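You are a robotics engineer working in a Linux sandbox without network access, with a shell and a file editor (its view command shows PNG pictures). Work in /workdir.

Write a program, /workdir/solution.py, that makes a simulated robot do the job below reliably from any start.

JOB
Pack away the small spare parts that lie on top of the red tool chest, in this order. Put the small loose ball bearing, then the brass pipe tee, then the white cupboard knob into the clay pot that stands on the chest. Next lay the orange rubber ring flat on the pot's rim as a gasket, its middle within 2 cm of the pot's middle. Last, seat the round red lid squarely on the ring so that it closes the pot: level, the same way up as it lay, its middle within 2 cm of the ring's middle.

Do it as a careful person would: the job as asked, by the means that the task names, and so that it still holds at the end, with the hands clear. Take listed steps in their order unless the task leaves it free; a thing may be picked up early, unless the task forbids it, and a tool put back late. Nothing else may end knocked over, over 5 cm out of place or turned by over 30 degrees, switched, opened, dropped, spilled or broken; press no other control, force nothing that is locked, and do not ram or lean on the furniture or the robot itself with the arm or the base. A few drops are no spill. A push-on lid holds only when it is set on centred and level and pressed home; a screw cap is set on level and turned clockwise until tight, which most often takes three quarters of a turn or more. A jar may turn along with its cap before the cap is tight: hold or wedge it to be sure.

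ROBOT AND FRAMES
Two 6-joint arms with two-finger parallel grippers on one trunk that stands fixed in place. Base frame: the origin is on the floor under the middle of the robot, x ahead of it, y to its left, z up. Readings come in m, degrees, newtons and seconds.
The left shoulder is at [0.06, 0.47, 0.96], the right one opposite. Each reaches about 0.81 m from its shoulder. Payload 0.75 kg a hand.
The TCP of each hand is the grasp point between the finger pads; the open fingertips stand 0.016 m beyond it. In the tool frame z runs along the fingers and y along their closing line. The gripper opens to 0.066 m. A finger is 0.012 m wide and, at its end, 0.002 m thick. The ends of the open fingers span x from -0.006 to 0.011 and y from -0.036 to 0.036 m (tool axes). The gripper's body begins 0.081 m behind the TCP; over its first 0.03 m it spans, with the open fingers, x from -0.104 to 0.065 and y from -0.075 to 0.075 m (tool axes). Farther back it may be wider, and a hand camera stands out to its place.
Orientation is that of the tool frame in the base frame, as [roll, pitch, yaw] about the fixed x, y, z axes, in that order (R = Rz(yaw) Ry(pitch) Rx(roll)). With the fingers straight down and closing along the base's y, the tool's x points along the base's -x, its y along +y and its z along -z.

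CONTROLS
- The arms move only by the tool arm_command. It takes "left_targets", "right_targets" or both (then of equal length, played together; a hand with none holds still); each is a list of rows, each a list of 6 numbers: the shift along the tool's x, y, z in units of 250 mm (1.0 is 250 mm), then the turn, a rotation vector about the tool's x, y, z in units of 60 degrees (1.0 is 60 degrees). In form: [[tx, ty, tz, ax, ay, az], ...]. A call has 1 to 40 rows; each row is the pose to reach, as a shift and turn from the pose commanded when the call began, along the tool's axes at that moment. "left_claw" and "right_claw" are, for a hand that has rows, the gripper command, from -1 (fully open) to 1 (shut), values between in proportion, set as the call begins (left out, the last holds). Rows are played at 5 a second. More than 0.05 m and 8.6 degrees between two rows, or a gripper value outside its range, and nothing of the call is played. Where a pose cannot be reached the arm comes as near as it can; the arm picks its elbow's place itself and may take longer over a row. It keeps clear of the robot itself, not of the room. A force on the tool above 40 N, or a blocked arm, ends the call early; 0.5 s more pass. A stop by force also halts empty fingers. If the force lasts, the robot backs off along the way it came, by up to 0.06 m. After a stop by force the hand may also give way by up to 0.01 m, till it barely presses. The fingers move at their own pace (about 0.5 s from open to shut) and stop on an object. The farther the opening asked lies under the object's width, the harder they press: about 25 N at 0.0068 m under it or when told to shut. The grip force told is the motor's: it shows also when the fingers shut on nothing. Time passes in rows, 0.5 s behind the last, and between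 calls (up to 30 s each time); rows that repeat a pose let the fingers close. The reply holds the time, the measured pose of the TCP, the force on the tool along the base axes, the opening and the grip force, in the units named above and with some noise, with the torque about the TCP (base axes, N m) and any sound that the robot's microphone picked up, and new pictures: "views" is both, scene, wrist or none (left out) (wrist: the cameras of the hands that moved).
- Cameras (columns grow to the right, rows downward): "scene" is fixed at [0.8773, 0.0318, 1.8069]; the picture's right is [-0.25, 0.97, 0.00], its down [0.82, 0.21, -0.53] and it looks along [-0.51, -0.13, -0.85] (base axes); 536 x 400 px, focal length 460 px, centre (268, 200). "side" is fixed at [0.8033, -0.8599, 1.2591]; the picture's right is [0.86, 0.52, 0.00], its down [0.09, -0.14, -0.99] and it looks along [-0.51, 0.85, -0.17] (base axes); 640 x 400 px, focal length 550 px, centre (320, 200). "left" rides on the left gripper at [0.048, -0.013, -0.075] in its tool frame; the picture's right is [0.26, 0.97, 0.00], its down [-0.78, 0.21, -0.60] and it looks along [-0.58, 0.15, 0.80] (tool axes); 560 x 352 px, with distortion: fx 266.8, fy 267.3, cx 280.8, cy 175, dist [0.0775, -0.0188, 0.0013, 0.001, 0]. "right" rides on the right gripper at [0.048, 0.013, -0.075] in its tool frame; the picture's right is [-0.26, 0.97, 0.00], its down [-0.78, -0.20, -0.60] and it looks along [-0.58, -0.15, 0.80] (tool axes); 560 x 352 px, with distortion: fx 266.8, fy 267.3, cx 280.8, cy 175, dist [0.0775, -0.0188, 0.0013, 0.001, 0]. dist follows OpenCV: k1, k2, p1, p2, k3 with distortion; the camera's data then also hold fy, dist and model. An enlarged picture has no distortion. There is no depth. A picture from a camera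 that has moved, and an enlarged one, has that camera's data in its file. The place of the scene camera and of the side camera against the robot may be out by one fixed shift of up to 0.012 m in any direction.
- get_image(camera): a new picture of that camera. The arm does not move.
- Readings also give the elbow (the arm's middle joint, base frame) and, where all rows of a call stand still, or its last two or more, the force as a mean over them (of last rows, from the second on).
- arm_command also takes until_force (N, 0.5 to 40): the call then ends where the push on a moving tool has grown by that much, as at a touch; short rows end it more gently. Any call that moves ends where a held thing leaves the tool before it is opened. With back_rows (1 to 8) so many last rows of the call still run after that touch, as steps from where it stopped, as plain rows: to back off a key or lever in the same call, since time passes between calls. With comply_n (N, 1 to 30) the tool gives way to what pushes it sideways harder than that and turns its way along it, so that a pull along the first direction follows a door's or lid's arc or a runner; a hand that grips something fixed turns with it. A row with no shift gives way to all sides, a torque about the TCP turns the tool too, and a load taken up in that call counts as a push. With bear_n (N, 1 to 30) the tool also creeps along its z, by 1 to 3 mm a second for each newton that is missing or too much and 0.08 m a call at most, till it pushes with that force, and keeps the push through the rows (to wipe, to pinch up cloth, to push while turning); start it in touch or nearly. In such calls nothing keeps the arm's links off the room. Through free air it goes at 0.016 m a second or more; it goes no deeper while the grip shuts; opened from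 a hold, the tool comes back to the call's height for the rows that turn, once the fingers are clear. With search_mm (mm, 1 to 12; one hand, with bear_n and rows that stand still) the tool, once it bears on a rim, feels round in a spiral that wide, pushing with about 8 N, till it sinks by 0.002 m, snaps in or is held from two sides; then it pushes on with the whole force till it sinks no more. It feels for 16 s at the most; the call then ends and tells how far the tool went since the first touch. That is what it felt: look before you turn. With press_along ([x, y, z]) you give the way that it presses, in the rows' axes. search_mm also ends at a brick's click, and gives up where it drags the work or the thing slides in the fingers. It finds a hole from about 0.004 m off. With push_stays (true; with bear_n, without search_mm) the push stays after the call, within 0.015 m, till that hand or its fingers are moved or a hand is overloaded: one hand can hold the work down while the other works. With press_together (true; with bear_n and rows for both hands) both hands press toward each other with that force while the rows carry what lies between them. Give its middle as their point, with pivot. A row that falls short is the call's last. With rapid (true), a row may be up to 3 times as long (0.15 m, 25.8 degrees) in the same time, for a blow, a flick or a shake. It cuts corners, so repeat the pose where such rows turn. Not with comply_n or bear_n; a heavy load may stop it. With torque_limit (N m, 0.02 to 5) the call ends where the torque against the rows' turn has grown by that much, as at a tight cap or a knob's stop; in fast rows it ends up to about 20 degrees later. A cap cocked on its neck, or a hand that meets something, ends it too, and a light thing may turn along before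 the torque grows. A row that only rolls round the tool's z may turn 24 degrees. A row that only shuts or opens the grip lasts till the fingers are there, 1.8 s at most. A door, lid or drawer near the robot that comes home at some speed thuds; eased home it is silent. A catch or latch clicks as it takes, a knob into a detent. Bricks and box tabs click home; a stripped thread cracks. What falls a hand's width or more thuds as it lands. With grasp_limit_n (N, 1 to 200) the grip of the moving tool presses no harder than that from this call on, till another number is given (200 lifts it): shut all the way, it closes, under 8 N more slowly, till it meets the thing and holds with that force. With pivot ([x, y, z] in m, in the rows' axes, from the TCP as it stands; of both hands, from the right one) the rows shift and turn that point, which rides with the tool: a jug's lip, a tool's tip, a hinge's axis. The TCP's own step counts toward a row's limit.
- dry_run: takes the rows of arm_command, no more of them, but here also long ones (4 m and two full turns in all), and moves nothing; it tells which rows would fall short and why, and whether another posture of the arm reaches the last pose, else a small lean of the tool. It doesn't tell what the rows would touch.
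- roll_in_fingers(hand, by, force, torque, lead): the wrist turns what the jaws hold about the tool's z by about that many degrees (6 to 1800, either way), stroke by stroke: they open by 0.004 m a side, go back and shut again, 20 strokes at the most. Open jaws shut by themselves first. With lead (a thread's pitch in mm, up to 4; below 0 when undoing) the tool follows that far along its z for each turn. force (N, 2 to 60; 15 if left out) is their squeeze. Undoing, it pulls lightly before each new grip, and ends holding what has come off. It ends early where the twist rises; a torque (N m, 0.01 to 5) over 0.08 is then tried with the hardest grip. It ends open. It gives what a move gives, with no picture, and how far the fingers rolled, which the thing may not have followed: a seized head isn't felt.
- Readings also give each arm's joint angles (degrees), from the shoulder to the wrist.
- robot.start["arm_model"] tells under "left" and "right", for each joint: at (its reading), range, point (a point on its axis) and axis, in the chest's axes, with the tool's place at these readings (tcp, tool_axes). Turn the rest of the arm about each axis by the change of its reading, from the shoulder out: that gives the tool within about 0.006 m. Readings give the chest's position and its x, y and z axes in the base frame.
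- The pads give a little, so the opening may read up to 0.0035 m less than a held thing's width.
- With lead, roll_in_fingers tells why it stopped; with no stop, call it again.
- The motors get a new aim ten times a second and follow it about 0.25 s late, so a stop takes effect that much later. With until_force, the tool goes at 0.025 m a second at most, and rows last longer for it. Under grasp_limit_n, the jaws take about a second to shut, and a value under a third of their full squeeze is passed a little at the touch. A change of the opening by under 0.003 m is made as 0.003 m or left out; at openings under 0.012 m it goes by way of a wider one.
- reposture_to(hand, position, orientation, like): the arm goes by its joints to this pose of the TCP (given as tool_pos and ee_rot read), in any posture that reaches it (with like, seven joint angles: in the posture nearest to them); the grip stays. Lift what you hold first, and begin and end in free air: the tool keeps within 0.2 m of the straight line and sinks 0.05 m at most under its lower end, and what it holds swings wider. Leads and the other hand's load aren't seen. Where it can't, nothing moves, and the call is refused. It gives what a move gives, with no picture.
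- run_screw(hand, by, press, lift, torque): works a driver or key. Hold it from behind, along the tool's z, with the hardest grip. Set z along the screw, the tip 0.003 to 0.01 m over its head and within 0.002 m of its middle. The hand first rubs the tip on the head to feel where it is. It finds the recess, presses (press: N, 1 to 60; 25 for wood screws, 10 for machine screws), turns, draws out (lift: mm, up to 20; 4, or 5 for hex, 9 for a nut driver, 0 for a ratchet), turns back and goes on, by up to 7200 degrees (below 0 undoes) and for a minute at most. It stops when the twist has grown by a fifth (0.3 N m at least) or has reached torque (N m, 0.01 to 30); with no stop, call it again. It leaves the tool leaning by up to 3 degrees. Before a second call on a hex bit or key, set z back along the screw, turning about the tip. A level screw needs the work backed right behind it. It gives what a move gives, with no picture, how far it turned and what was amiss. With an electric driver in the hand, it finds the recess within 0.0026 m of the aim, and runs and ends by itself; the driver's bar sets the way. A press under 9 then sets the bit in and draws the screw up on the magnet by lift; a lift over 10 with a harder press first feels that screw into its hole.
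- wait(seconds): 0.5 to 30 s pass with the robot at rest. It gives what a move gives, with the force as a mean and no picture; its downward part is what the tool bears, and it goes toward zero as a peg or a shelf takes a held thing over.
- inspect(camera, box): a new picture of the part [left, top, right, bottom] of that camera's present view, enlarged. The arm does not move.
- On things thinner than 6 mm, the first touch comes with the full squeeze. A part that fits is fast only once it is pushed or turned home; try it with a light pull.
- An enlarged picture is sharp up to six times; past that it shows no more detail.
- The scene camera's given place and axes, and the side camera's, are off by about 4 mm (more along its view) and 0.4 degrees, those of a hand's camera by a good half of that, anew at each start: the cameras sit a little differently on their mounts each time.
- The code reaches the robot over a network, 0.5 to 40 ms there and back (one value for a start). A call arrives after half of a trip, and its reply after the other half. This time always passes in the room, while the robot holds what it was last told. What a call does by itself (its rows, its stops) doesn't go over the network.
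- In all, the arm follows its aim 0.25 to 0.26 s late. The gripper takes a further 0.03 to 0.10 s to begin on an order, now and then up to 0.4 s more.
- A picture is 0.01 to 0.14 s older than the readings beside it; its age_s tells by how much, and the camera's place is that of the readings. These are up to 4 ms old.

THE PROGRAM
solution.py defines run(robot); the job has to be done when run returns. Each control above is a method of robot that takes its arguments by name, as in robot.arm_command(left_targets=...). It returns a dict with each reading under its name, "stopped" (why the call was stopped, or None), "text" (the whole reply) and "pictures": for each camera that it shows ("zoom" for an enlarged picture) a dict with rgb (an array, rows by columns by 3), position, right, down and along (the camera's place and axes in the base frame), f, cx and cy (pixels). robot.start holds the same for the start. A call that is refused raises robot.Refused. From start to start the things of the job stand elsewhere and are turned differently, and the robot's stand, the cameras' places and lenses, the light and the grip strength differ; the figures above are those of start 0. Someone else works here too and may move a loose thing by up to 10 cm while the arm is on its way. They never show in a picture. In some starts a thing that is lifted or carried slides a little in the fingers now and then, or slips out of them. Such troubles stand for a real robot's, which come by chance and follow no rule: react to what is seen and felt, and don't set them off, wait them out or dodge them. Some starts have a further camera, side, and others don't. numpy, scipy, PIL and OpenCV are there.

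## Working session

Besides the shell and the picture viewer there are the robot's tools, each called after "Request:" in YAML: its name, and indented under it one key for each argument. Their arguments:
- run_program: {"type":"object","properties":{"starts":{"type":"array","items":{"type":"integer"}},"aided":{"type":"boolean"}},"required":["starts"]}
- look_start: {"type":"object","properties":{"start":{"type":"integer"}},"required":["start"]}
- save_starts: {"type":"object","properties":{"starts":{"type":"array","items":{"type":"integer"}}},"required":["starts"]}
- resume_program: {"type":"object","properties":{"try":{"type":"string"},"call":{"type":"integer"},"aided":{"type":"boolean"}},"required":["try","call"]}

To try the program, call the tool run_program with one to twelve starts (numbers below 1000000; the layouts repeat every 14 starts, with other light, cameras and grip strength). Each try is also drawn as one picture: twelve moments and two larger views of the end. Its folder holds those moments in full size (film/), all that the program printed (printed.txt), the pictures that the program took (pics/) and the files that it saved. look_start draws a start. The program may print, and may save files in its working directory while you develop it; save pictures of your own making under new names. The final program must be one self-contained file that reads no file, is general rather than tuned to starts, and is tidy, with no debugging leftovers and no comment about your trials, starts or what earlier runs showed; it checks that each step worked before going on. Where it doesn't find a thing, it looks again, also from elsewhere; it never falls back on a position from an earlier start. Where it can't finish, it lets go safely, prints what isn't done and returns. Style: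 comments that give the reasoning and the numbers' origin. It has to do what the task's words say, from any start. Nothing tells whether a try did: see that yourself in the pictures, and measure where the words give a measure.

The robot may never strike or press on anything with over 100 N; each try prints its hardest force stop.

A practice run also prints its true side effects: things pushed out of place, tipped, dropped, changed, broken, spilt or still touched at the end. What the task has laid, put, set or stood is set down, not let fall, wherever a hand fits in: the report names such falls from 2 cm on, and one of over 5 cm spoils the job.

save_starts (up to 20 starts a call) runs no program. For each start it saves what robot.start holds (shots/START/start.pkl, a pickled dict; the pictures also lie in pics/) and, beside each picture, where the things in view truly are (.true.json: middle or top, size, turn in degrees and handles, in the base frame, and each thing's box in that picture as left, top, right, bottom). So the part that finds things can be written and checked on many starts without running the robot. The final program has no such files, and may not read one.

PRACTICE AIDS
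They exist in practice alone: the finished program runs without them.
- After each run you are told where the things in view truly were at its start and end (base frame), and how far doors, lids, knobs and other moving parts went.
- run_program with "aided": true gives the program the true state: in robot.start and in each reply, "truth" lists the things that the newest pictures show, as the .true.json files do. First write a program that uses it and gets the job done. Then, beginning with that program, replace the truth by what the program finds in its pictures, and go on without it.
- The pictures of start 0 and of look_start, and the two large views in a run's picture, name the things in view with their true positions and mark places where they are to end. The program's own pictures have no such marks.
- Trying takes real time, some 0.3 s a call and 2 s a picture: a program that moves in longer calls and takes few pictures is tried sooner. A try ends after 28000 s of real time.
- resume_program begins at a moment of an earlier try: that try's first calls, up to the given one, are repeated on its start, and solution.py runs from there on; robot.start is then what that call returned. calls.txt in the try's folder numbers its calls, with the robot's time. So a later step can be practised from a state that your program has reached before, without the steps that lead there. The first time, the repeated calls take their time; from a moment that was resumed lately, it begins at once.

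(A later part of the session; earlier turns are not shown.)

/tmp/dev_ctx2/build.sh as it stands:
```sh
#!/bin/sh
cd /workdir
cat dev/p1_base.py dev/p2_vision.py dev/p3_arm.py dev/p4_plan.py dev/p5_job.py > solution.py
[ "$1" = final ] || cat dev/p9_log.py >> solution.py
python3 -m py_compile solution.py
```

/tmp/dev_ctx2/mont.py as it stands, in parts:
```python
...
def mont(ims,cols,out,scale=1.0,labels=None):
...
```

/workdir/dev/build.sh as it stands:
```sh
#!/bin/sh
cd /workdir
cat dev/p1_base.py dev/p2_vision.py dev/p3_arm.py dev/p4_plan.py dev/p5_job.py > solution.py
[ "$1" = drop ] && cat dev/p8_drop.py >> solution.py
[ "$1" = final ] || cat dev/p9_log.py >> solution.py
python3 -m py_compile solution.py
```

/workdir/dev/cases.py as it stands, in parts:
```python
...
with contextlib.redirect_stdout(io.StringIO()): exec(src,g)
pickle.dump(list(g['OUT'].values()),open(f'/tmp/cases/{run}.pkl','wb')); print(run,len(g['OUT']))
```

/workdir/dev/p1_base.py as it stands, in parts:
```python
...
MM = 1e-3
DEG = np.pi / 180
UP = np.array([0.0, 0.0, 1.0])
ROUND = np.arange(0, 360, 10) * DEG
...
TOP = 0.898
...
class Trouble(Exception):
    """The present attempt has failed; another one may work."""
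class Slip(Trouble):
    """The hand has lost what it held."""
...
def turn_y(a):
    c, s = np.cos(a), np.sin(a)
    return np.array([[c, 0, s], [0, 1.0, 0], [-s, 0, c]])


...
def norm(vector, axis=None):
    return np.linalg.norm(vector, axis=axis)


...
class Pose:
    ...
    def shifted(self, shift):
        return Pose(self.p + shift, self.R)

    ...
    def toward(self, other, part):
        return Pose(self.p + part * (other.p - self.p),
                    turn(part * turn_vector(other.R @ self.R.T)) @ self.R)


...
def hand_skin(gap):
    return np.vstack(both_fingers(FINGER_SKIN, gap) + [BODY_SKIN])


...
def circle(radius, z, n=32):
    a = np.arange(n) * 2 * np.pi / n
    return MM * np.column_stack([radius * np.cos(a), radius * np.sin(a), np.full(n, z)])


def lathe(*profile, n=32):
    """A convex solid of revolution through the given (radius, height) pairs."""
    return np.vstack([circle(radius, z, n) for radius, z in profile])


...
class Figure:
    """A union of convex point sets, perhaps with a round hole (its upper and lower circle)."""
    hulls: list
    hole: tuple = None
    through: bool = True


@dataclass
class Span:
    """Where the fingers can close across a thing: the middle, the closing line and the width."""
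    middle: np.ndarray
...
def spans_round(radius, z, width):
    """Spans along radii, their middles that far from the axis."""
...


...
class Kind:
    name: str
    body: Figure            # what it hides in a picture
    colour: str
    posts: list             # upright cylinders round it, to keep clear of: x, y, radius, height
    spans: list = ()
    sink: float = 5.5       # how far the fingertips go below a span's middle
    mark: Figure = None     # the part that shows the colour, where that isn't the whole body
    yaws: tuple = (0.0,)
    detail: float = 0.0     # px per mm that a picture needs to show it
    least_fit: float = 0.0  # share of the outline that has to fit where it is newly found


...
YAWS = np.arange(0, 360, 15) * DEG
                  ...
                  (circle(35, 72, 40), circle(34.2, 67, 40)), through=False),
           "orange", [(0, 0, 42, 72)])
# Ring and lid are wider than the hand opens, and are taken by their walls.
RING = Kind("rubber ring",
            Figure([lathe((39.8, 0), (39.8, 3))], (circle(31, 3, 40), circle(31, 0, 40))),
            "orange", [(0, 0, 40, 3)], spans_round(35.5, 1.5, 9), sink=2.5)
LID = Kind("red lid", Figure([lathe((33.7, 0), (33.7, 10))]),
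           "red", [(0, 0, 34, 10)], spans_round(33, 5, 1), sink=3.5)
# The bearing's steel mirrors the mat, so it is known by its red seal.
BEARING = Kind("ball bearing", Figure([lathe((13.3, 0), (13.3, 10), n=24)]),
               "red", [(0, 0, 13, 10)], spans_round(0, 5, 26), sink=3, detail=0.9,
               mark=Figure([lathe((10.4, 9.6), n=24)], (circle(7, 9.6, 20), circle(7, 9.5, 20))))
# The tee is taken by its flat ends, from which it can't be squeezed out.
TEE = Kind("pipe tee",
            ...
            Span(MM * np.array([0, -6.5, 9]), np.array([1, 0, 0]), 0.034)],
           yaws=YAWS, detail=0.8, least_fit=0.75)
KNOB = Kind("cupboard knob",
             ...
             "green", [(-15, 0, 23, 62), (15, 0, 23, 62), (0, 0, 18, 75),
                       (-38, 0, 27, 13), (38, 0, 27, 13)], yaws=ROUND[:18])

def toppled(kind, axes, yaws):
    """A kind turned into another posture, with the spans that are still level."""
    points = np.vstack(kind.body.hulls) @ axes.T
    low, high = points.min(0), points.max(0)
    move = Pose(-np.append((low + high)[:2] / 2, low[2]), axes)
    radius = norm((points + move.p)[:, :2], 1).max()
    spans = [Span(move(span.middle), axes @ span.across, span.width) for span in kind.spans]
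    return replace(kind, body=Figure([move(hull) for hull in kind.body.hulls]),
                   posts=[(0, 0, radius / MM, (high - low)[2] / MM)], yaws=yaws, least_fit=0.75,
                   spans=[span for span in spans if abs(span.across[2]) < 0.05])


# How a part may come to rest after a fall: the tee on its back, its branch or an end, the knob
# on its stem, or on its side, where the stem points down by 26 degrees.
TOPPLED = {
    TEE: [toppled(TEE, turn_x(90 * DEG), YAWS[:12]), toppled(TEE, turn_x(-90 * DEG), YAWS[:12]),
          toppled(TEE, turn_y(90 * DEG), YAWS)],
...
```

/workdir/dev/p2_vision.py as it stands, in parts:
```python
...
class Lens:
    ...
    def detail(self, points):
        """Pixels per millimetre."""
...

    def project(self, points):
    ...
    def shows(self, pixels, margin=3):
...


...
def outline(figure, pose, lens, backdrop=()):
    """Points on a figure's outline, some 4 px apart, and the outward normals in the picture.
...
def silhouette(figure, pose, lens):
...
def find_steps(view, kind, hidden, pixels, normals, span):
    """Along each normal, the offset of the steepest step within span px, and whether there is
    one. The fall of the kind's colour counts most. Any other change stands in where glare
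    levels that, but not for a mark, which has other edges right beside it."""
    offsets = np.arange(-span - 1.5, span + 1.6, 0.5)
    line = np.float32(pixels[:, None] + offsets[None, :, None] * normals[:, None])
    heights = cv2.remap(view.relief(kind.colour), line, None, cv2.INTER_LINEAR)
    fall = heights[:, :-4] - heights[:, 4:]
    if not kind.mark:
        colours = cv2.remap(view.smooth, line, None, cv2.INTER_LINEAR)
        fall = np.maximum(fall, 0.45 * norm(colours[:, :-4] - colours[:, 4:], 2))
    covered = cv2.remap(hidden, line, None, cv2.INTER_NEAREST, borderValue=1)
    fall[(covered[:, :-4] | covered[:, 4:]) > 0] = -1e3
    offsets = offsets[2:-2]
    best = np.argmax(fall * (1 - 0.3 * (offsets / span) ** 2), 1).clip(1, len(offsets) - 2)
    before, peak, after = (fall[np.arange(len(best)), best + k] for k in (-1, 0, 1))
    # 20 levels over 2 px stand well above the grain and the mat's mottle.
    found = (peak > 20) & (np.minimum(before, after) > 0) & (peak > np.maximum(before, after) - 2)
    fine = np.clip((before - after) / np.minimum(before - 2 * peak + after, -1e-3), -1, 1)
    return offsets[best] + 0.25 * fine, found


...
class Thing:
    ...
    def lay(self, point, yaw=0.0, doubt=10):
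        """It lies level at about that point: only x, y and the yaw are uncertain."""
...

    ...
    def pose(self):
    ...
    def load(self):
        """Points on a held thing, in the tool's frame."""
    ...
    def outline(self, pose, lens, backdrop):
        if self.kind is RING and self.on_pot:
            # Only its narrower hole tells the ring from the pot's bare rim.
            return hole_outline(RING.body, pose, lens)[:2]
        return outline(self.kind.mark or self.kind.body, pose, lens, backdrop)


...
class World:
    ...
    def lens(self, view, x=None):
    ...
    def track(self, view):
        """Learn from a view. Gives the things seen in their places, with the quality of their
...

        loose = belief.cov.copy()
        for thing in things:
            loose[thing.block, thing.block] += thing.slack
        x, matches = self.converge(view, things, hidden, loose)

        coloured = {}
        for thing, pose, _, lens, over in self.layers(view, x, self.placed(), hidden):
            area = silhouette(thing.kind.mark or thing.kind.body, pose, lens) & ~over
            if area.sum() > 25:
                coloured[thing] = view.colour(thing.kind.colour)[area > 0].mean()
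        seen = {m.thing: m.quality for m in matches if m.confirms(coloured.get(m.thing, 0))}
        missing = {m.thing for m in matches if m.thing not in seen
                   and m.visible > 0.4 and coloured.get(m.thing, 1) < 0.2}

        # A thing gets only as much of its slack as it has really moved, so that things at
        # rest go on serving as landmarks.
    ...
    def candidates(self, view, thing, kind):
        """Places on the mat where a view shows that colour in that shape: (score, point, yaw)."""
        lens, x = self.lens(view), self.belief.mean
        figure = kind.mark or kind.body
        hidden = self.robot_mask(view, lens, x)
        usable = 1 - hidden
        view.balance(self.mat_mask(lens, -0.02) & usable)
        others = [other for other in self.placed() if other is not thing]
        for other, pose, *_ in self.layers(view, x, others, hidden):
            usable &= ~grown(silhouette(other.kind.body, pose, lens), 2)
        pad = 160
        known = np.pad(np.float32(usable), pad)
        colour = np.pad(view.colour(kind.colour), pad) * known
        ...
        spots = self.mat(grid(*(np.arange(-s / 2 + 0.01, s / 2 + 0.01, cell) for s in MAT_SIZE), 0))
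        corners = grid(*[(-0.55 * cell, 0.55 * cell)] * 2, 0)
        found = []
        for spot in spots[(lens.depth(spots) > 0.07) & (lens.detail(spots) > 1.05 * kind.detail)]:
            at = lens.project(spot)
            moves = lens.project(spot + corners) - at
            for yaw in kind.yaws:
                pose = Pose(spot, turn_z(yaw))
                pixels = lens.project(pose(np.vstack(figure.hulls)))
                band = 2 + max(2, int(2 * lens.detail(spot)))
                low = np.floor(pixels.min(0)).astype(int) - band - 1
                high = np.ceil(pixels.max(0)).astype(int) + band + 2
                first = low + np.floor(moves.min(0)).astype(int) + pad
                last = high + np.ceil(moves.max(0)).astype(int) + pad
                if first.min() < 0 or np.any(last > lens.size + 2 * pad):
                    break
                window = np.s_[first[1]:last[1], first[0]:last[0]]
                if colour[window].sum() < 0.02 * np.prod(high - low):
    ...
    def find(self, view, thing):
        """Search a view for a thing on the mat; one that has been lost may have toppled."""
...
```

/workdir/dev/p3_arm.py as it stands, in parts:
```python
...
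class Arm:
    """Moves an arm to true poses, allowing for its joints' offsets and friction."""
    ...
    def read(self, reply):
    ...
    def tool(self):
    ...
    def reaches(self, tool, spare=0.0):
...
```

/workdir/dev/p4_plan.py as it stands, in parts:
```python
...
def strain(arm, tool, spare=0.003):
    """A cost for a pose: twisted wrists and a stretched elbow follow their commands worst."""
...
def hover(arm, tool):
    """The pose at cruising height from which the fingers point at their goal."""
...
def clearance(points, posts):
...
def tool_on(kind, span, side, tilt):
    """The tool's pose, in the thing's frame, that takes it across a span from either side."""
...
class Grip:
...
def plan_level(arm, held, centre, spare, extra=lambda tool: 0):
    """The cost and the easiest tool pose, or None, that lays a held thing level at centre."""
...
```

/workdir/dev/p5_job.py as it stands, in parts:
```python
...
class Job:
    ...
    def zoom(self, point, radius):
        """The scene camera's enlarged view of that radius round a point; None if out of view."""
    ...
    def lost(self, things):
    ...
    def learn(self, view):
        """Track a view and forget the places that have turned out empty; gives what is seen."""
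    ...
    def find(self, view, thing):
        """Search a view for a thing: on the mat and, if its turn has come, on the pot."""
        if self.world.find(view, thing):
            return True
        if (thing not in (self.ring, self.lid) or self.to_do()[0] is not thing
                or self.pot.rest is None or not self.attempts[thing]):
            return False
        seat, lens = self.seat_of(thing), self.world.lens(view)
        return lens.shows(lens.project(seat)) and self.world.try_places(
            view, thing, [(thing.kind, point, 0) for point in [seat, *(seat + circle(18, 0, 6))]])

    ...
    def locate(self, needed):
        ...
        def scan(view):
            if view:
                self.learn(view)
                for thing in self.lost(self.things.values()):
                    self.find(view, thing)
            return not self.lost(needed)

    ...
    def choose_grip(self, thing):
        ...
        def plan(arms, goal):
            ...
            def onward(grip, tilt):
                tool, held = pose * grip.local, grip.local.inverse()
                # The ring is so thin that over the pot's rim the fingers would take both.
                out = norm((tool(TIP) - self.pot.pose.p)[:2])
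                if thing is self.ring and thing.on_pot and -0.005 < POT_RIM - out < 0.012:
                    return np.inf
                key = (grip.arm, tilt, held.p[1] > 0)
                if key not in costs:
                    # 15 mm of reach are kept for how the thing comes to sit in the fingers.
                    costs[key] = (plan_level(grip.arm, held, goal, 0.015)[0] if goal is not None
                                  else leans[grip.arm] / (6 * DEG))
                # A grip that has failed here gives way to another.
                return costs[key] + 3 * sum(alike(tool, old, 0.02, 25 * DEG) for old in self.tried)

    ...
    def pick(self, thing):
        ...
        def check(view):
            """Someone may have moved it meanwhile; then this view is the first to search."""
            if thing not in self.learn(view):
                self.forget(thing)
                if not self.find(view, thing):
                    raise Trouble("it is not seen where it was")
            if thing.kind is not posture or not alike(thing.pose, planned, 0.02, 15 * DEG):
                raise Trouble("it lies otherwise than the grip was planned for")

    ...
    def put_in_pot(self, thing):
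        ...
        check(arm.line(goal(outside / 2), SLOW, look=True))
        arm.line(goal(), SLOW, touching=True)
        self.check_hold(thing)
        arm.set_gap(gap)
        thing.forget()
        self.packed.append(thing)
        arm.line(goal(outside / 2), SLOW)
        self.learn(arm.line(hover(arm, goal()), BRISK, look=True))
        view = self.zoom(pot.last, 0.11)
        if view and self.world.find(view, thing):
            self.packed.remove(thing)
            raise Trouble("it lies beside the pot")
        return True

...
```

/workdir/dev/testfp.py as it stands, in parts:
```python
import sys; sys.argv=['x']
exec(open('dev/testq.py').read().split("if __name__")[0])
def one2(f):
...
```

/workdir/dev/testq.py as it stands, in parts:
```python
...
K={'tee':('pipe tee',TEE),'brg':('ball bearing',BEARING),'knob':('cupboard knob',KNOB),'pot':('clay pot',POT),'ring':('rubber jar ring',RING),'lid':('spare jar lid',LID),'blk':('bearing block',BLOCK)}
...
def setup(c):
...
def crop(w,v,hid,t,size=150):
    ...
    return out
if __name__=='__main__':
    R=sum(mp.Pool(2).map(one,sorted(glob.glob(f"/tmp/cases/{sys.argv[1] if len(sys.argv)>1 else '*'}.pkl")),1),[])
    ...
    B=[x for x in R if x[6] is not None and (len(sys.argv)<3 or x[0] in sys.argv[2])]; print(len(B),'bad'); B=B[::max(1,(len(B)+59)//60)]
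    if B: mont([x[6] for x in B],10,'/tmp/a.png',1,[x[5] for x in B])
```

```bash
cd /workdir && python3 - <<'E'
import sys,re; sys.path.insert(0,'dev'); from sub import sub
sub('p1_base.py',
'''    hole: tuple = None
    through: bool = True

''','''    hole: tuple = None
    through: bool = True

    def moved(self, pose):
        return Figure([*map(pose, self.hulls)], self.hole and [*map(pose, self.hole)], self.through)

''',
'''    mark: Figure = None     # the part that shows the colour, where that isn't the whole body
    yaws: tuple = (0.0,)
    detail: float = 0.0     # px per mm that a picture needs to show it
    least_fit: float = 0.0  # share of the outline that has to fit where it is newly found
''','''    marks: list = ()        # the faces that show the colour, where that isn't the whole body
    yaws: tuple = (0.0,)
    detail: float = 0.0     # px per mm that a picture needs to show it
    least_fit: float = 0.75     # share of the outline that has to fit where it is newly found

    def figure(self, pose, eye):
        """What shows the colour from there."""
        return min(self.marks or [self.body], key=lambda f: norm(pose(f.hulls[0]).mean(0) - eye))
''',
'''           "orange", [(0, 0, 42, 72)])
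''','''           "orange", [(0, 0, 42, 72)], least_fit=0.6)
''',
'''"orange", [(0, 0, 40, 3)], spans_round(35.5, 1.5, 9), sink=2.5)''','''"orange", [(0, 0, 40, 3)], spans_round(35.5, 1.5, 9), sink=2.5, least_fit=0.6)''',
'''"red", [(0, 0, 34, 10)], spans_round(33, 5, 1), sink=3.5)''','''"red", [(0, 0, 34, 10)], spans_round(33, 5, 1), sink=3.5, least_fit=0.6)''',
'''# The bearing's steel mirrors the mat, so it is known by its red seal.''','''# The bearing's steel mirrors the mat, so it is known by its red seals.''',
'''               mark=Figure([lathe((10.4, 9.6), n=24)], (circle(7, 9.6, 20), circle(7, 9.5, 20))))
''','''               marks=[Figure([circle(10.4, z, 24)], (circle(7, z, 20),) * 2) for z in (0.4, 9.6)])
''',
'yaws=YAWS, detail=0.8, least_fit=0.75)','yaws=YAWS, detail=0.8)',
'''(-38, 0, 27, 13), (38, 0, 27, 13)], yaws=ROUND[:18])''','''(-38, 0, 27, 13), (38, 0, 27, 13)], yaws=ROUND[:18], least_fit=0.55)''',
'''    return replace(kind, body=Figure([move(hull) for hull in kind.body.hulls]),
                   posts=[(0, 0, radius / MM, (high - low)[2] / MM)], yaws=yaws, least_fit=0.75,
''','''    return replace(kind, body=kind.body.moved(move), marks=[m.moved(move) for m in kind.marks],
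                   posts=[(0, 0, radius / MM, (high - low)[2] / MM)], yaws=yaws,
''',
'''# How a part may come to rest after a fall: the tee on its back, its branch or an end, the knob
# on its stem, or on its side, where the stem points down by 26 degrees.
TOPPLED = {
''','''# How a part may come to rest after a fall: the bearing on edge; the tee on its back, its branch
# or an end; the knob on its stem, or on its side, where the stem points down by 26 degrees.
TOPPLED = {
    BEARING: [toppled(BEARING, turn_y(90 * DEG), YAWS[:12])],
''')
sub('p2_vision.py',
'    if not kind.mark:','    if not kind.marks:',
'return outline(self.kind.mark or self.kind.body, pose, lens, backdrop)','return outline(self.kind.figure(pose, lens.pose.p), pose, lens, backdrop)',
'area = silhouette(thing.kind.mark or thing.kind.body, pose, lens) & ~over','area = silhouette(thing.kind.figure(pose, lens.pose.p), pose, lens) & ~over',
'''        figure = kind.mark or kind.body
''','',
'''                pixels = lens.project(pose(np.vstack(figure.hulls)))
''','''                figure = kind.figure(pose, lens.pose.p)
                pixels = lens.project(pose(np.vstack(figure.hulls)))
''')
sub('p5_job.py',
'''                if key not in costs:
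                    # 15 mm of reach are kept for how the thing comes to sit in the fingers.
                    costs[key] = (plan_level(grip.arm, held, goal, 0.015)[0] if goal is not None
                                  else leans[grip.arm] / (6 * DEG))
''','''                if goal is None:
                    # Taken with the lean that the pot asks for, a part stays level all the way;
                    # one that slips out aslant lands on edge and rolls off.
                    costs[key] = (leans[grip.arm] + 1.5 * abs(tilt - leans[grip.arm])) / (6 * DEG)
                elif key not in costs:
                    # 15 mm of reach are kept for how the thing comes to sit in the fingers.
                    costs[key] = plan_level(grip.arm, held, goal, 0.015)[0]
''')
E
sh dev/build.sh drop
cat > dev/testlost.py <<'E'
"""testlost.py RUN kind first [last]: replays a try with its own code, and lets the present code search each view for that thing"""
import sys,subprocess,os,pickle
run,k,lo=sys.argv[1],sys.argv[2],int(sys.argv[3]); hi=int(sys.argv[4]) if len(sys.argv)>4 else 9999
if not os.path.exists(f'/tmp/cases/{run}.pkl'): subprocess.run(['python3','dev/cases.py',run])
sys.argv=['x']
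exec(open('dev/testq.py').read().split("if __name__")[0])
ims=[];labs=[]
for c in pickle.load(open(f'/tmp/cases/{run}.pkl','rb')):
    if not lo<=c['i']<=hi: continue
    c['things'].pop(k,None); w,v,hid=setup(c); t=w.things[K[k][1]]; t.last=np.zeros(3)
    T={t['name']:t for t in c['truth'] or []}.get(K[k][0])
    ok=w.find(v,t)
    if ok:
        q=w.track(v)[0].get(t,0); print(c['i'],c['src'],'posture',t.postures.index(t.kind),f'q {q:.2f}',np.round(t.pose.p*1e3),round(np.degrees(np.arctan2(t.pose.R[1,0],t.pose.R[0,0]))),T and (T['centre'],T['tilt'])); ims.append(crop(w,v,hid,t)); labs.append(c['i'])
    elif T and w.lens(v).shows(w.lens(v).project(np.array(T['centre']))) and w.lens(v).detail(np.array(T['centre']))>.9:
        print(c['i'],c['src'],'not found'); t.lay(np.append(T['centre'][:2],TOP)); ims.append(crop(w,v,hid*0+1,t)); labs.append(f"{c['i']} no")
if ims: mont(ims[:40],10,'/tmp/a.png',1,labs)
E
(python3 dev/testlost.py 010_start32 brg 36 70 > /tmp/o1; cp /tmp/a.png /tmp/b.png) ; python3 dev/testlost.py 010_start34 brg 32 66; cat /tmp/o1; python3 -c "
import cv2,numpy as np
a,b=cv2.imread('/tmp/a.png'),cv2.imread('/tmp/b.png'); w=max(a.shape[1],b.shape[1]); cv2.imwrite('/tmp/a.png',np.vstack([np.pad(x,((0,0),(0,w-x.shape[1]),(0,0))) for x in(a,b)]))"
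```

```text
010_start34 65
34 scene posture 1 q 1.00 [342. -90. 898.] 21 ([0.336, -0.092, 0.911], 90)
35 scene posture 1 q 1.00 [342. -90. 898.] 21 ([0.336, -0.092, 0.911], 90)
36 scene posture 1 q 1.00 [342. -90. 898.] 21 ([0.336, -0.092, 0.911], 90)
37 scene posture 1 q 1.00 [342. -90. 898.] 21 ([0.336, -0.092, 0.911], 90)
40 scene posture 1 q 1.00 [341. -90. 898.] 21 ([0.336, -0.092, 0.911], 90)
41 scene posture 1 q 1.00 [342. -90. 898.] 21 ([0.336, -0.092, 0.911], 90)
42 scene posture 1 q 1.00 [342. -90. 898.] 21 ([0.336, -0.092, 0.911], 90)
43 scene posture 1 q 1.00 [342. -90. 898.] 21 ([0.336, -0.092, 0.911], 90)
44 scene posture 1 q 1.00 [341. -91. 898.] 26 ([0.336, -0.092, 0.911], 90)
45 scene posture 1 q 1.00 [342. -90. 898.] 21 ([0.336, -0.092, 0.911], 90)
46 scene posture 1 q 1.00 [341. -90. 898.] 21 ([0.336, -0.092, 0.911], 90)
51 right not found
52 right not found
54 left not found
60 left not found
66 scene posture 1 q 1.00 [342. -92. 898.] 22 ([0.336, -0.092, 0.911], 90)
010_start32 72
39 scene posture 1 q 1.00 [517.  34. 898.] 81 ([0.514, 0.032, 0.911], 90)
45 scene posture 1 q 1.00 [517.  34. 898.] 81 ([0.514, 0.032, 0.911], 90)
48 scene posture 1 q 1.00 [517.  34. 898.] 82 ([0.514, 0.032, 0.911], 90)
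49 scene posture 1 q 1.00 [517.  35. 898.] 81 ([0.514, 0.032, 0.911], 90)
50 scene posture 1 q 1.00 [517.  35. 898.] 82 ([0.514, 0.032, 0.911], 90)
52 scene posture 1 q 1.00 [517.  34. 898.] 82 ([0.514, 0.032, 0.911], 90)
53 scene posture 1 q 1.00 [517.  34. 898.] 81 ([0.514, 0.032, 0.911], 90)
64 right not found
66 left not found
```

View /tmp/a.png

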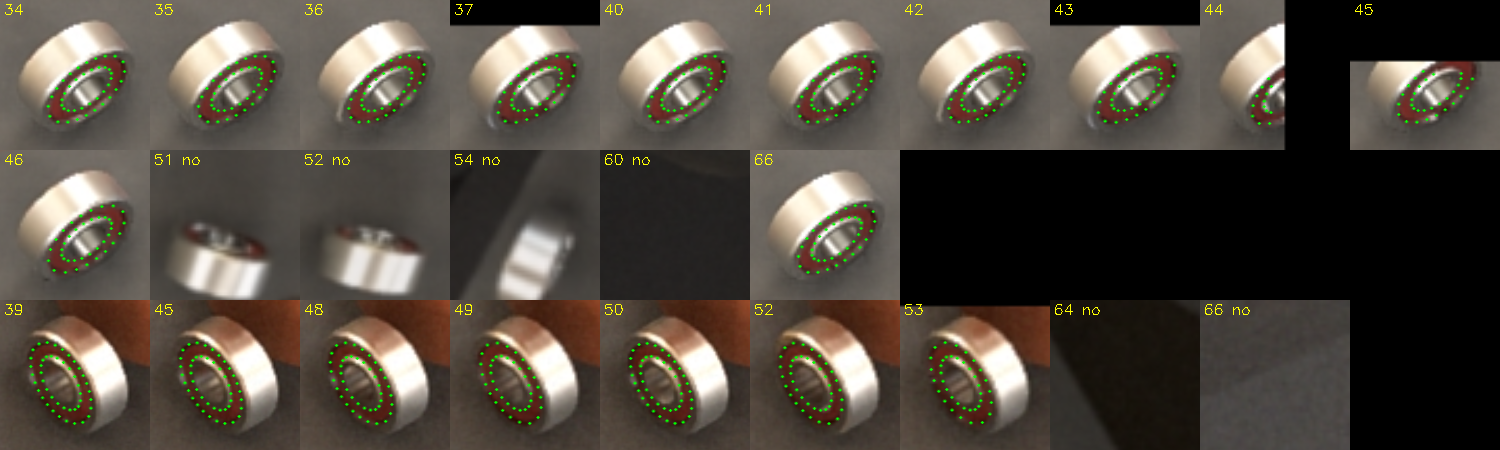

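```bash
cd /workdir && python3 - <<'E'
import sys,re; sys.path.insert(0,'dev'); from sub import sub
sub('p5_job.py',
'''        """Search a view for a thing: on the mat and, if its turn has come, on the pot."""
        if self.world.find(view, thing):
            return True
''','''        """Search a view for a thing: on the mat and, if its turn has come, on the pot."""
        if view is None or self.world.find(view, thing):
            return view is not None
''',
'''            if view:
                self.learn(view)
                for thing in self.lost(self.things.values()):
                    self.find(view, thing)
''','''            self.learn(view)
            for thing in self.lost(self.things.values()):
                self.find(view, thing)
''',
'''                if not self.find(view, thing):
                    raise Trouble("it is not seen where it was")
''','''                if not (self.find(view, thing) or self.find(self.zoom(thing.last, 0.11), thing)):
                    raise Trouble("it is not seen where it was")
''',
'''        view = self.zoom(pot.last, 0.11)
        if view and self.world.find(view, thing):
''','''        if self.find(self.zoom(pot.last, 0.11), thing):
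''')
E
cat > dev/p8_drop.py <<'E'


# test of the recovery: lets things fall on purpose
_follow, _DROPS = Arm.follow, {}
def _drop(arm, path, gap=None, look=False, *a, **k):
    import sys
    thing = next((t for t in arm.world.things.values() if t.holder is arm), None)
    if thing and sys._getframe(1).f_code.co_name == 'cruise' and len(path) > 4 and not _DROPS.get(thing):
        _DROPS[thing] = 1
        rng = np.random.default_rng(int(abs(arm.robot.start['left_tool_pos'][0]) * 1e4) + len(_DROPS))
        n = int(rng.integers(1, len(path) - 1))
        _follow(arm, path[:n])
        z = thing.pose.p[2] - TOP
        try: _follow(arm, path[n:n + 2], thing.width + .012)
        except Slip: pass
        raise Slip(f'test drop from {z * 1e3:.0f}')
    return _follow(arm, path, gap, look, *a, **k)
Arm.follow = _drop
E
sh dev/build.sh drop
```

```text
(no output)
```

Request:
run_program:
  starts: [36,37,38,39,40,41,42,43]
  aided: true

```text
start 36: the program ran to its end; ended at 310 s after 188 calls; force stops 0; side effects: none; picture: runs/011_start36/film.png
truly, at the start (base frame, m): ball bearing middle [0.313, -0.078, 0.903], turned -159.0 degrees; clay pot middle [0.494, -0.033, 0.934], turned 2.0 degrees; pipe tee middle [0.368, -0.026, 0.907], turned -160.0 degrees; cupboard knob middle [0.331, 0.074, 0.91], turned -94.0 degrees; rubber jar ring middle [0.511, 0.176, 0.899], turned 64.0 degrees; spare jar lid middle [0.393, 0.219, 0.903], turned 140.0 degrees; bearing block middle [0.39, -0.212, 0.935], turned -98.0 degrees; tool chest spanners drawer middle [0.453, 0.07, 0.817], slid to 0.0 (shut 0.0, open 0.304)
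truly, at the end (base frame, m): ball bearing middle [0.487, -0.042, 0.916], turned -136.0 degrees; clay pot middle [0.495, -0.032, 0.934], turned 3.0 degrees; pipe tee middle [0.502, -0.025, 0.923], turned 138.0 degrees; cupboard knob middle [0.49, -0.042, 0.938], turned -56.0 degrees; rubber jar ring middle [0.497, -0.033, 0.971], turned -64.0 degrees; spare jar lid middle [0.496, -0.034, 0.978], turned 135.0 degrees
truly, parts that move: tool chest spanners drawer slides from 0 (shut) to 304 (open) mm: 0 at the start, 0 to 0 on the way, 0 at the end; tool chest sockets drawer slides from 0 (shut) to 304 (open) mm: 0 at the start, 0 to 0 on the way, 0 at the end; tool chest drivers drawer slides from 0 (shut) to 304 (open) mm: 0 at the start, 0 to 0 on the way, 0 at the end; tool chest pliers drawer slides from 0 (shut) to 304 (open) mm: 0 at the start, 0 to 0 on the way, 0 at the end; tool chest clamps drawer slides from 0 (shut) to 304 (open) mm: 0 at the start, 0 to 0 on the way, 0 at the end
ball bearing: test drop from 29
pipe tee: test drop from 85
cupboard knob: test drop from 65
rubber ring: test drop from 88
red lid: test drop from 53
The three parts are in the pot, and ring and lid close it.
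calls 189 real 543 cpu 33

start 37: the program ran to its end; ended at 56 s after 33 calls; force stops 0; side effects: none; picture: runs/011_start37/film.png
truly, at the start (base frame, m): ball bearing middle [0.332, -0.051, 0.903], turned 111.0 degrees; clay pot middle [0.462, 0.027, 0.934], turned 163.0 degrees; pipe tee middle [0.498, -0.098, 0.907], turned 153.0 degrees; cupboard knob middle [0.317, 0.012, 0.91], turned 158.0 degrees; rubber jar ring middle [0.48, 0.244, 0.899], turned 158.0 degrees; spare jar lid middle [0.316, 0.197, 0.903], turned -83.0 degrees; bearing block middle [0.39, -0.166, 0.935], turned -98.0 degrees; tool chest spanners drawer middle [0.453, 0.02, 0.817], slid to 0.0 (shut 0.0, open 0.304)
truly, at the end (base frame, m): ball bearing middle [0.412, 0.004, 0.903], turned 116.0 degrees; clay pot middle [0.462, 0.027, 0.934], turned 163.0 degrees; pipe tee middle [0.498, -0.098, 0.907], turned 153.0 degrees; cupboard knob middle [0.317, 0.012, 0.91], turned 158.0 degrees; rubber jar ring middle [0.48, 0.244, 0.899], turned 158.0 degrees; spare jar lid middle [0.316, 0.197, 0.903], turned -83.0 degrees
truly, parts that move: tool chest spanners drawer slides from 0 (shut) to 304 (open) mm: 0 at the start, 0 to 0 on the way, 0 at the end; tool chest sockets drawer slides from 0 (shut) to 304 (open) mm: 0 at the start, 0 to 0 on the way, 0 at the end; tool chest drivers drawer slides from 0 (shut) to 304 (open) mm: 0 at the start, 0 to 0 on the way, 0 at the end; tool chest pliers drawer slides from 0 (shut) to 304 (open) mm: 0 at the start, 0 to 0 on the way, 0 at the end; tool chest clamps drawer slides from 0 (shut) to 304 (open) mm: 0 at the start, 0 to 0 on the way, 0 at the end
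ball bearing: test drop from 98
ball bearing: no arm can get at it
ball bearing: no arm can get at it
ball bearing: no arm can get at it
ball bearing: no arm can get at it
ball bearing: no arm can get at it
ball bearing: no arm can get at it
ball bearing: no arm can get at it
ball bearing: no arm can get at it
ball bearing: no arm can get at it
ball bearing: no arm can get at it
ball bearing: no arm can get at it
Stopping: the ball bearing could not be put in its place.
Not in place: ball bearing, pipe tee, cupboard knob, rubber ring, red lid
calls 34 real 109 cpu 17

start 38: the program ran to its end; ended at 464 s after 214 calls; force stops 0; side effects: none; picture: runs/011_start38/film.png
truly, at the start (base frame, m): ball bearing middle [0.321, -0.086, 0.903], turned 103.0 degrees; clay pot middle [0.503, -0.008, 0.934], turned 4.0 degrees; pipe tee middle [0.485, -0.115, 0.907], turned 51.0 degrees; cupboard knob middle [0.372, -0.014, 0.91], turned 31.0 degrees; rubber jar ring middle [0.663, 0.222, 0.899], turned -147.0 degrees; spare jar lid middle [0.519, 0.258, 0.903], turned 44.0 degrees; bearing block middle [0.472, -0.22, 0.935], turned -98.0 degrees; tool chest spanners drawer middle [0.453, 0.02, 0.817], slid to 0.0 (shut 0.0, open 0.304)
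truly, at the end (base frame, m): ball bearing middle [0.5, -0.014, 0.909], turned -85.0 degrees; clay pot middle [0.508, -0.009, 0.934], turned 3.0 degrees; pipe tee middle [0.513, 0.003, 0.927], turned -22.0 degrees; cupboard knob middle [0.507, -0.019, 0.927], turned 71.0 degrees; rubber jar ring middle [0.51, -0.009, 0.971], turned -167.0 degrees; spare jar lid middle [0.511, -0.01, 0.978], turned 23.0 degrees
truly, parts that move: tool chest spanners drawer slides from 0 (shut) to 304 (open) mm: 0 at the start, 0 to 0 on the way, 0 at the end; tool chest sockets drawer slides from 0 (shut) to 304 (open) mm: 0 at the start, 0 to 0 on the way, 0 at the end; tool chest drivers drawer slides from 0 (shut) to 304 (open) mm: 0 at the start, 0 to 0 on the way, 0 at the end; tool chest pliers drawer slides from 0 (shut) to 304 (open) mm: 0 at the start, 0 to 0 on the way, 0 at the end; tool chest clamps drawer slides from 0 (shut) to 304 (open) mm: 0 at the start, 0 to 0 on the way, 0 at the end
ball bearing: test drop from 91
pipe tee: test drop from 94
cupboard knob: test drop from 97
rubber ring: test drop from 36
red lid: test drop from 30
The three parts are in the pot, and ring and lid close it.
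calls 215 real 807 cpu 84

start 39: the program ran to its end; ended at 380 s after 209 calls; force stops 0; side effects: none; picture: runs/011_start39/film.png
truly, at the start (base frame, m): ball bearing middle [0.334, 0.008, 0.903], turned -5.0 degrees; clay pot middle [0.433, 0.047, 0.934], turned -92.0 degrees; pipe tee middle [0.464, -0.069, 0.907], turned 37.0 degrees; cupboard knob middle [0.37, -0.059, 0.91], turned 93.0 degrees; rubber jar ring middle [0.601, 0.089, 0.899], turned 76.0 degrees; spare jar lid middle [0.387, 0.255, 0.903], turned 14.0 degrees; bearing block middle [0.448, -0.22, 0.935], turned -98.0 degrees; tool chest spanners drawer middle [0.453, 0.02, 0.817], slid to 0.0 (shut 0.0, open 0.304)
truly, at the end (base frame, m): ball bearing middle [0.44, 0.049, 0.917], turned 43.0 degrees; clay pot middle [0.427, 0.047, 0.934], turned -86.0 degrees; pipe tee middle [0.418, 0.045, 0.921], turned 114.0 degrees; cupboard knob middle [0.438, 0.06, 0.944], turned 180.0 degrees; rubber jar ring middle [0.429, 0.046, 0.971], turned 52.0 degrees; spare jar lid middle [0.429, 0.046, 0.978], turned -75.0 degrees
truly, parts that move: tool chest spanners drawer slides from 0 (shut) to 304 (open) mm: 0 at the start, 0 to 0 on the way, 0 at the end; tool chest sockets drawer slides from 0 (shut) to 304 (open) mm: 0 at the start, 0 to 0 on the way, 0 at the end
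ball bearing: test drop from 73
pipe tee: test drop from 30
cupboard knob: test drop from 50
rubber ring: test drop from 83
red lid: test drop from 91
The three parts are in the pot, and ring and lid close it.
calls 210 real 696 cpu 57

start 40: the program ran to its end; ended at 538 s after 343 calls; force stops 0; side effects: spare jar lid tipped; spare jar lid was dropped, not set down; picture: runs/011_start40/film.png
truly, at the start (base frame, m): ball bearing middle [0.311, 0.011, 0.903], turned -130.0 degrees; clay pot middle [0.394, 0.135, 0.934], turned 98.0 degrees; pipe tee middle [0.488, 0.027, 0.907], turned -124.0 degrees; cupboard knob middle [0.381, 0.025, 0.91], turned -160.0 degrees; rubber jar ring middle [0.636, 0.211, 0.899], turned -73.0 degrees; spare jar lid middle [0.5, 0.191, 0.903], turned 10.0 degrees; combination spanner middle [0.38, 0.157, 0.814], turned -90.0 degrees; tool chest spanners drawer middle [0.453, 0.12, 0.817], slid to 0.0 (shut 0.0, open 0.304); combination spanner middle [0.381, -0.023, 0.814], turned -90.0 degrees; bearing block middle [0.469, -0.12, 0.935], turned -98.0 degrees; tool chest sockets drawer middle [0.45, 0.12, 0.747], slid to 0.0 (shut 0.0, open 0.304)
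truly, at the end (base frame, m): 
truly, parts that move: tool chest spanners drawer slides from 0 (shut) to 304 (open) mm: 0 at the start, 0 to 0 on the way, 0 at the end; tool chest sockets drawer slides from 0 (shut) to 304 (open) mm: 0 at the start, 0 to 0 on the way, 0 at the end; tool chest drivers drawer slides from 0 (shut) to 304 (open) mm: 0 at the start, 0 to 0 on the way, 0 at the end; tool chest pliers drawer slides from 0 (shut) to 304 (open) mm: 0 at the start, 0 to 0 on the way, 0 at the end; tool chest clamps drawer slides from 0 (shut) to 304 (open) mm: 0 at the start, 0 to 0 on the way, 0 at the end
ball bearing: test drop from 34
pipe tee: test drop from 114
cupboard knob: test drop from 27
rubber ring: test drop from 33
rubber ring: it is not seen where it was
rubber ring: it is not seen where it was
rubber ring: it is not seen where it was
rubber ring: it is not seen where it was
rubber ring: it is not seen where it was
rubber ring: it is not seen where it was
rubber ring: it is not seen where it was
red lid: test drop from 94
red lid: it is no longer seen in the fingers
red lid: it is no longer seen in the fingers
red lid: it is no longer seen in the fingers
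red lid: it is no longer seen in the fingers
red lid: it is no longer seen in the fingers
red lid: it is no longer seen in the fingers
red lid: it is no longer seen in the fingers
red lid: it is no longer seen in the fingers
red lid: it is no longer seen in the fingers
red lid: it is no longer seen in the fingers
red lid: it is no longer seen in the fingers
Stopping: the red lid could not be put in its place.
Not in place: red lid
calls 344 real 994 cpu 68

start 41: the program ran to its end; ended at 441 s after 210 calls; force stops 0; side effects: cupboard knob on the floor; picture: runs/011_start41/film.png
truly, at the start (base frame, m): ball bearing middle [0.458, -0.024, 0.903], turned 13.0 degrees; clay pot middle [0.427, 0.072, 0.934], turned 9.0 degrees; pipe tee middle [0.452, -0.082, 0.907], turned 169.0 degrees; cupboard knob middle [0.344, 0.098, 0.91], turned -123.0 degrees; rubber jar ring middle [0.484, 0.331, 0.899], turned 34.0 degrees; spare jar lid middle [0.332, 0.274, 0.903], turned -15.0 degrees; tool chest spanners drawer middle [0.453, 0.07, 0.817], slid to 0.0 (shut 0.0, open 0.304); bearing block middle [0.39, -0.139, 0.935], turned -98.0 degrees
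truly, at the end (base frame, m): ball bearing middle [0.429, 0.078, 0.909], turned 113.0 degrees; clay pot middle [0.428, 0.072, 0.934], turned 10.0 degrees; pipe tee middle [0.424, 0.072, 0.923], turned 150.0 degrees; cupboard knob middle [0.116, -0.346, 0.012], turned -118.0 degrees; rubber jar ring middle [0.428, 0.072, 0.971], turned -56.0 degrees; spare jar lid middle [0.427, 0.073, 0.978], turned 49.0 degrees
truly, parts that move: tool chest spanners drawer slides from 0 (shut) to 304 (open) mm: 0 at the start, 0 to 0 on the way, -0 at the end; tool chest sockets drawer slides from 0 (shut) to 304 (open) mm: 0 at the start, 0 to 0 on the way, 0 at the end; tool chest drivers drawer slides from 0 (shut) to 304 (open) mm: 0 at the start, 0 to 0 on the way, 0 at the end; tool chest pliers drawer slides from 0 (shut) to 304 (open) mm: 0 at the start, 0 to 0 on the way, 0 at the end; tool chest clamps drawer slides from 0 (shut) to 304 (open) mm: 0 at the start, 0 to 0 on the way, 0 at the end
ball bearing: test drop from 95
pipe tee: test drop from 59
cupboard knob: test drop from 93
rubber ring: test drop from 32
red lid: test drop from 83
The three parts are in the pot, and ring and lid close it.
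calls 211 real 739 cpu 64

start 42: the program ran to its end; ended at 336 s after 162 calls; force stops 1, the hardest at 40 N; side effects: rubber jar ring was dropped, not set down; rubber jar ring doesn't lie flat; picture: runs/011_start42/film.png
truly, at the start (base frame, m): ball bearing middle [0.389, -0.045, 0.903], turned 64.0 degrees; clay pot middle [0.487, 0.092, 0.934], turned -60.0 degrees; pipe tee middle [0.454, -0.007, 0.907], turned -172.0 degrees; cupboard knob middle [0.314, 0.015, 0.91], turned 145.0 degrees; rubber jar ring middle [0.588, 0.208, 0.899], turned 11.0 degrees; spare jar lid middle [0.331, 0.094, 0.903], turned 25.0 degrees; bearing block middle [0.417, -0.17, 0.935], turned -98.0 degrees; tool chest spanners drawer middle [0.453, 0.07, 0.817], slid to 0.0 (shut 0.0, open 0.304)
truly, at the end (base frame, m): ball bearing middle [0.492, 0.085, 0.909], turned 162.0 degrees; clay pot middle [0.487, 0.092, 0.934], turned -59.0 degrees; pipe tee middle [0.485, 0.102, 0.928], turned 120.0 degrees; cupboard knob middle [0.475, 0.082, 0.947], turned 143.0 degrees; rubber jar ring middle [0.52, 0.128, 0.937], turned -39.0 degrees; spare jar lid middle [0.331, 0.094, 0.903], turned 25.0 degrees
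truly, parts that move: tool chest spanners drawer slides from 0 (shut) to 304 (open) mm: 0 at the start, 0 to 0 on the way, 0 at the end; tool chest sockets drawer slides from 0 (shut) to 304 (open) mm: 0 at the start, 0 to 0 on the way, 0 at the end; tool chest drivers drawer slides from 0 (shut) to 304 (open) mm: 0 at the start, 0 to 0 on the way, 0 at the end; tool chest pliers drawer slides from 0 (shut) to 304 (open) mm: 0 at the start, 0 to 0 on the way, 0 at the end; tool chest clamps drawer slides from 0 (shut) to 304 (open) mm: 0 at the start, 0 to 0 on the way, 0 at the end
ball bearing: test drop from 45
pipe tee: test drop from 90
cupboard knob: test drop from 89
rubber ring: test drop from 92
rubber ring: no arm can get at it
rubber ring: no arm can get at it
rubber ring: no arm can get at it
rubber ring: no arm can get at it
rubber ring: no arm can get at it
rubber ring: no arm can get at it
rubber ring: no arm can get at it
rubber ring: no arm can get at it
rubber ring: no arm can get at it
rubber ring: no arm can get at it
rubber ring: no arm can get at it
Stopping: the rubber ring could not be put in its place.
Not in place: rubber ring, red lid
calls 163 real 591 cpu 83

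start 43: the program ran to its end; ended at 389 s after 201 calls; force stops 0; side effects: cupboard knob is still touched; picture: runs/011_start43/film.png
truly, at the start (base frame, m): ball bearing middle [0.365, -0.046, 0.903], turned 14.0 degrees; clay pot middle [0.535, 0.045, 0.934], turned -26.0 degrees; pipe tee middle [0.541, -0.047, 0.907], turned -142.0 degrees; cupboard knob middle [0.369, 0.006, 0.91], turned -5.0 degrees; rubber jar ring middle [0.628, 0.202, 0.899], turned -37.0 degrees; spare jar lid middle [0.383, 0.162, 0.903], turned -146.0 degrees; bearing block middle [0.538, -0.22, 0.935], turned -98.0 degrees; tool chest spanners drawer middle [0.503, 0.02, 0.817], slid to 0.0 (shut 0.0, open 0.304)
truly, at the end (base frame, m): ball bearing middle [0.543, 0.038, 0.909], turned 47.0 degrees; clay pot middle [0.536, 0.044, 0.934], turned -26.0 degrees; pipe tee middle [0.541, 0.039, 0.923], turned -138.0 degrees; cupboard knob middle [0.12, 0.026, 0.153], turned -86.0 degrees; rubber jar ring middle [0.537, 0.043, 0.971], turned -43.0 degrees; spare jar lid middle [0.537, 0.042, 0.978], turned -130.0 degrees
truly, parts that move: tool chest spanners drawer slides from 0 (shut) to 304 (open) mm: 0 at the start, 0 to 0 on the way, -0 at the end; tool chest sockets drawer slides from 0 (shut) to 304 (open) mm: 0 at the start, 0 to 0 on the way, 0 at the end; tool chest drivers drawer slides from 0 (shut) to 304 (open) mm: 0 at the start, 0 to 0 on the way, 0 at the end; tool chest pliers drawer slides from 0 (shut) to 304 (open) mm: 0 at the start, 0 to 0 on the way, 0 at the end; tool chest clamps drawer slides from 0 (shut) to 304 (open) mm: 0 at the start, 0 to 0 on the way, 0 at the end
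ball bearing: test drop from 49
pipe tee: test drop from 34
cupboard knob: test drop from 96
rubber ring: test drop from 98
red lid: test drop from 29
The three parts are in the pot, and ring and lid close it.
calls 202 real 756 cpu 66
```

```bash
cd /workdir && cat > /tmp/hook.py <<'E'
_pg=plan_grip
def plan_grip(arms,kind,pose,posts,onward=lambda g,t:0):
    r=_pg(arms,kind,pose,posts,onward)
    if r is None:
        print('none',[a.name for a in arms],kind.posts,np.round(pose.p*1e3),np.round(posts*1e3).tolist())
        best=[]
        for arm,span,side,tilt in product(arms,kind.spans,(-1,1),np.arange(0,45,4)*DEG):
            g=Grip(arm,tool_on(kind,span,side,tilt),span.width); tool=pose*g.local
            if strain(arm,tool)<np.inf:
                high=hover(arm,tool); skin=hand_skin(g.opening); way=np.vstack([tool.toward(high,p)(skin) for p in np.linspace(0,1,6)])
                best.append((round(clearance(way,posts)*1e3,1),round(clearance(tool(skin),posts)*1e3,1),arm.name,round(tilt/DEG),round(np.degrees(np.arctan2(-tool.R[1,0],-tool.R[0,0]))),arm.reaches(high),arm.reaches(tool.shifted(.012*UP))))
        print(sorted(best)[-6:])
        raise End
    return r
E
python3 dev/replay_h.py 011_start37 -q 2>&1 | tail -5; python3 dev/replay.py 011_start40 2>&1 | grep -v miss | grep -A22 "ring: test drop" | cut -c1-170;  python3 dev/truth.py 011_start40 "jar ring" | cut -c1-700
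```

```text
Traceback (most recent call last):
  File "sol", line 1864, in _drop
  File "sol", line 1864, in _drop
  File "sol", line 1854, in _drop
RecursionError: maximum recursion depth exceeded
0:(636 211 1) y-73 t0 | 111:(638 211 2) y-72 t0 | 112:(638 211 15) y-72 t0 | 113:(629 211 28) y-72 t1 | 114:(543 162 35) y-84 t0 | 115:(542 163 8) y-85 t9 | 159:(542 156 8) y-76 t9 | 160:(542 157 18) y-76 t9 | 161:(540 161 36) y-77 t10 | 162:(387 138 107) y-53 t2 | 164:(393 136 87) y-53 t1 | 166:(394 135 81) y-53 t1 | 167:(393 135 74) y-53 t1 | 169:(393 135 73) y-53 t0
```

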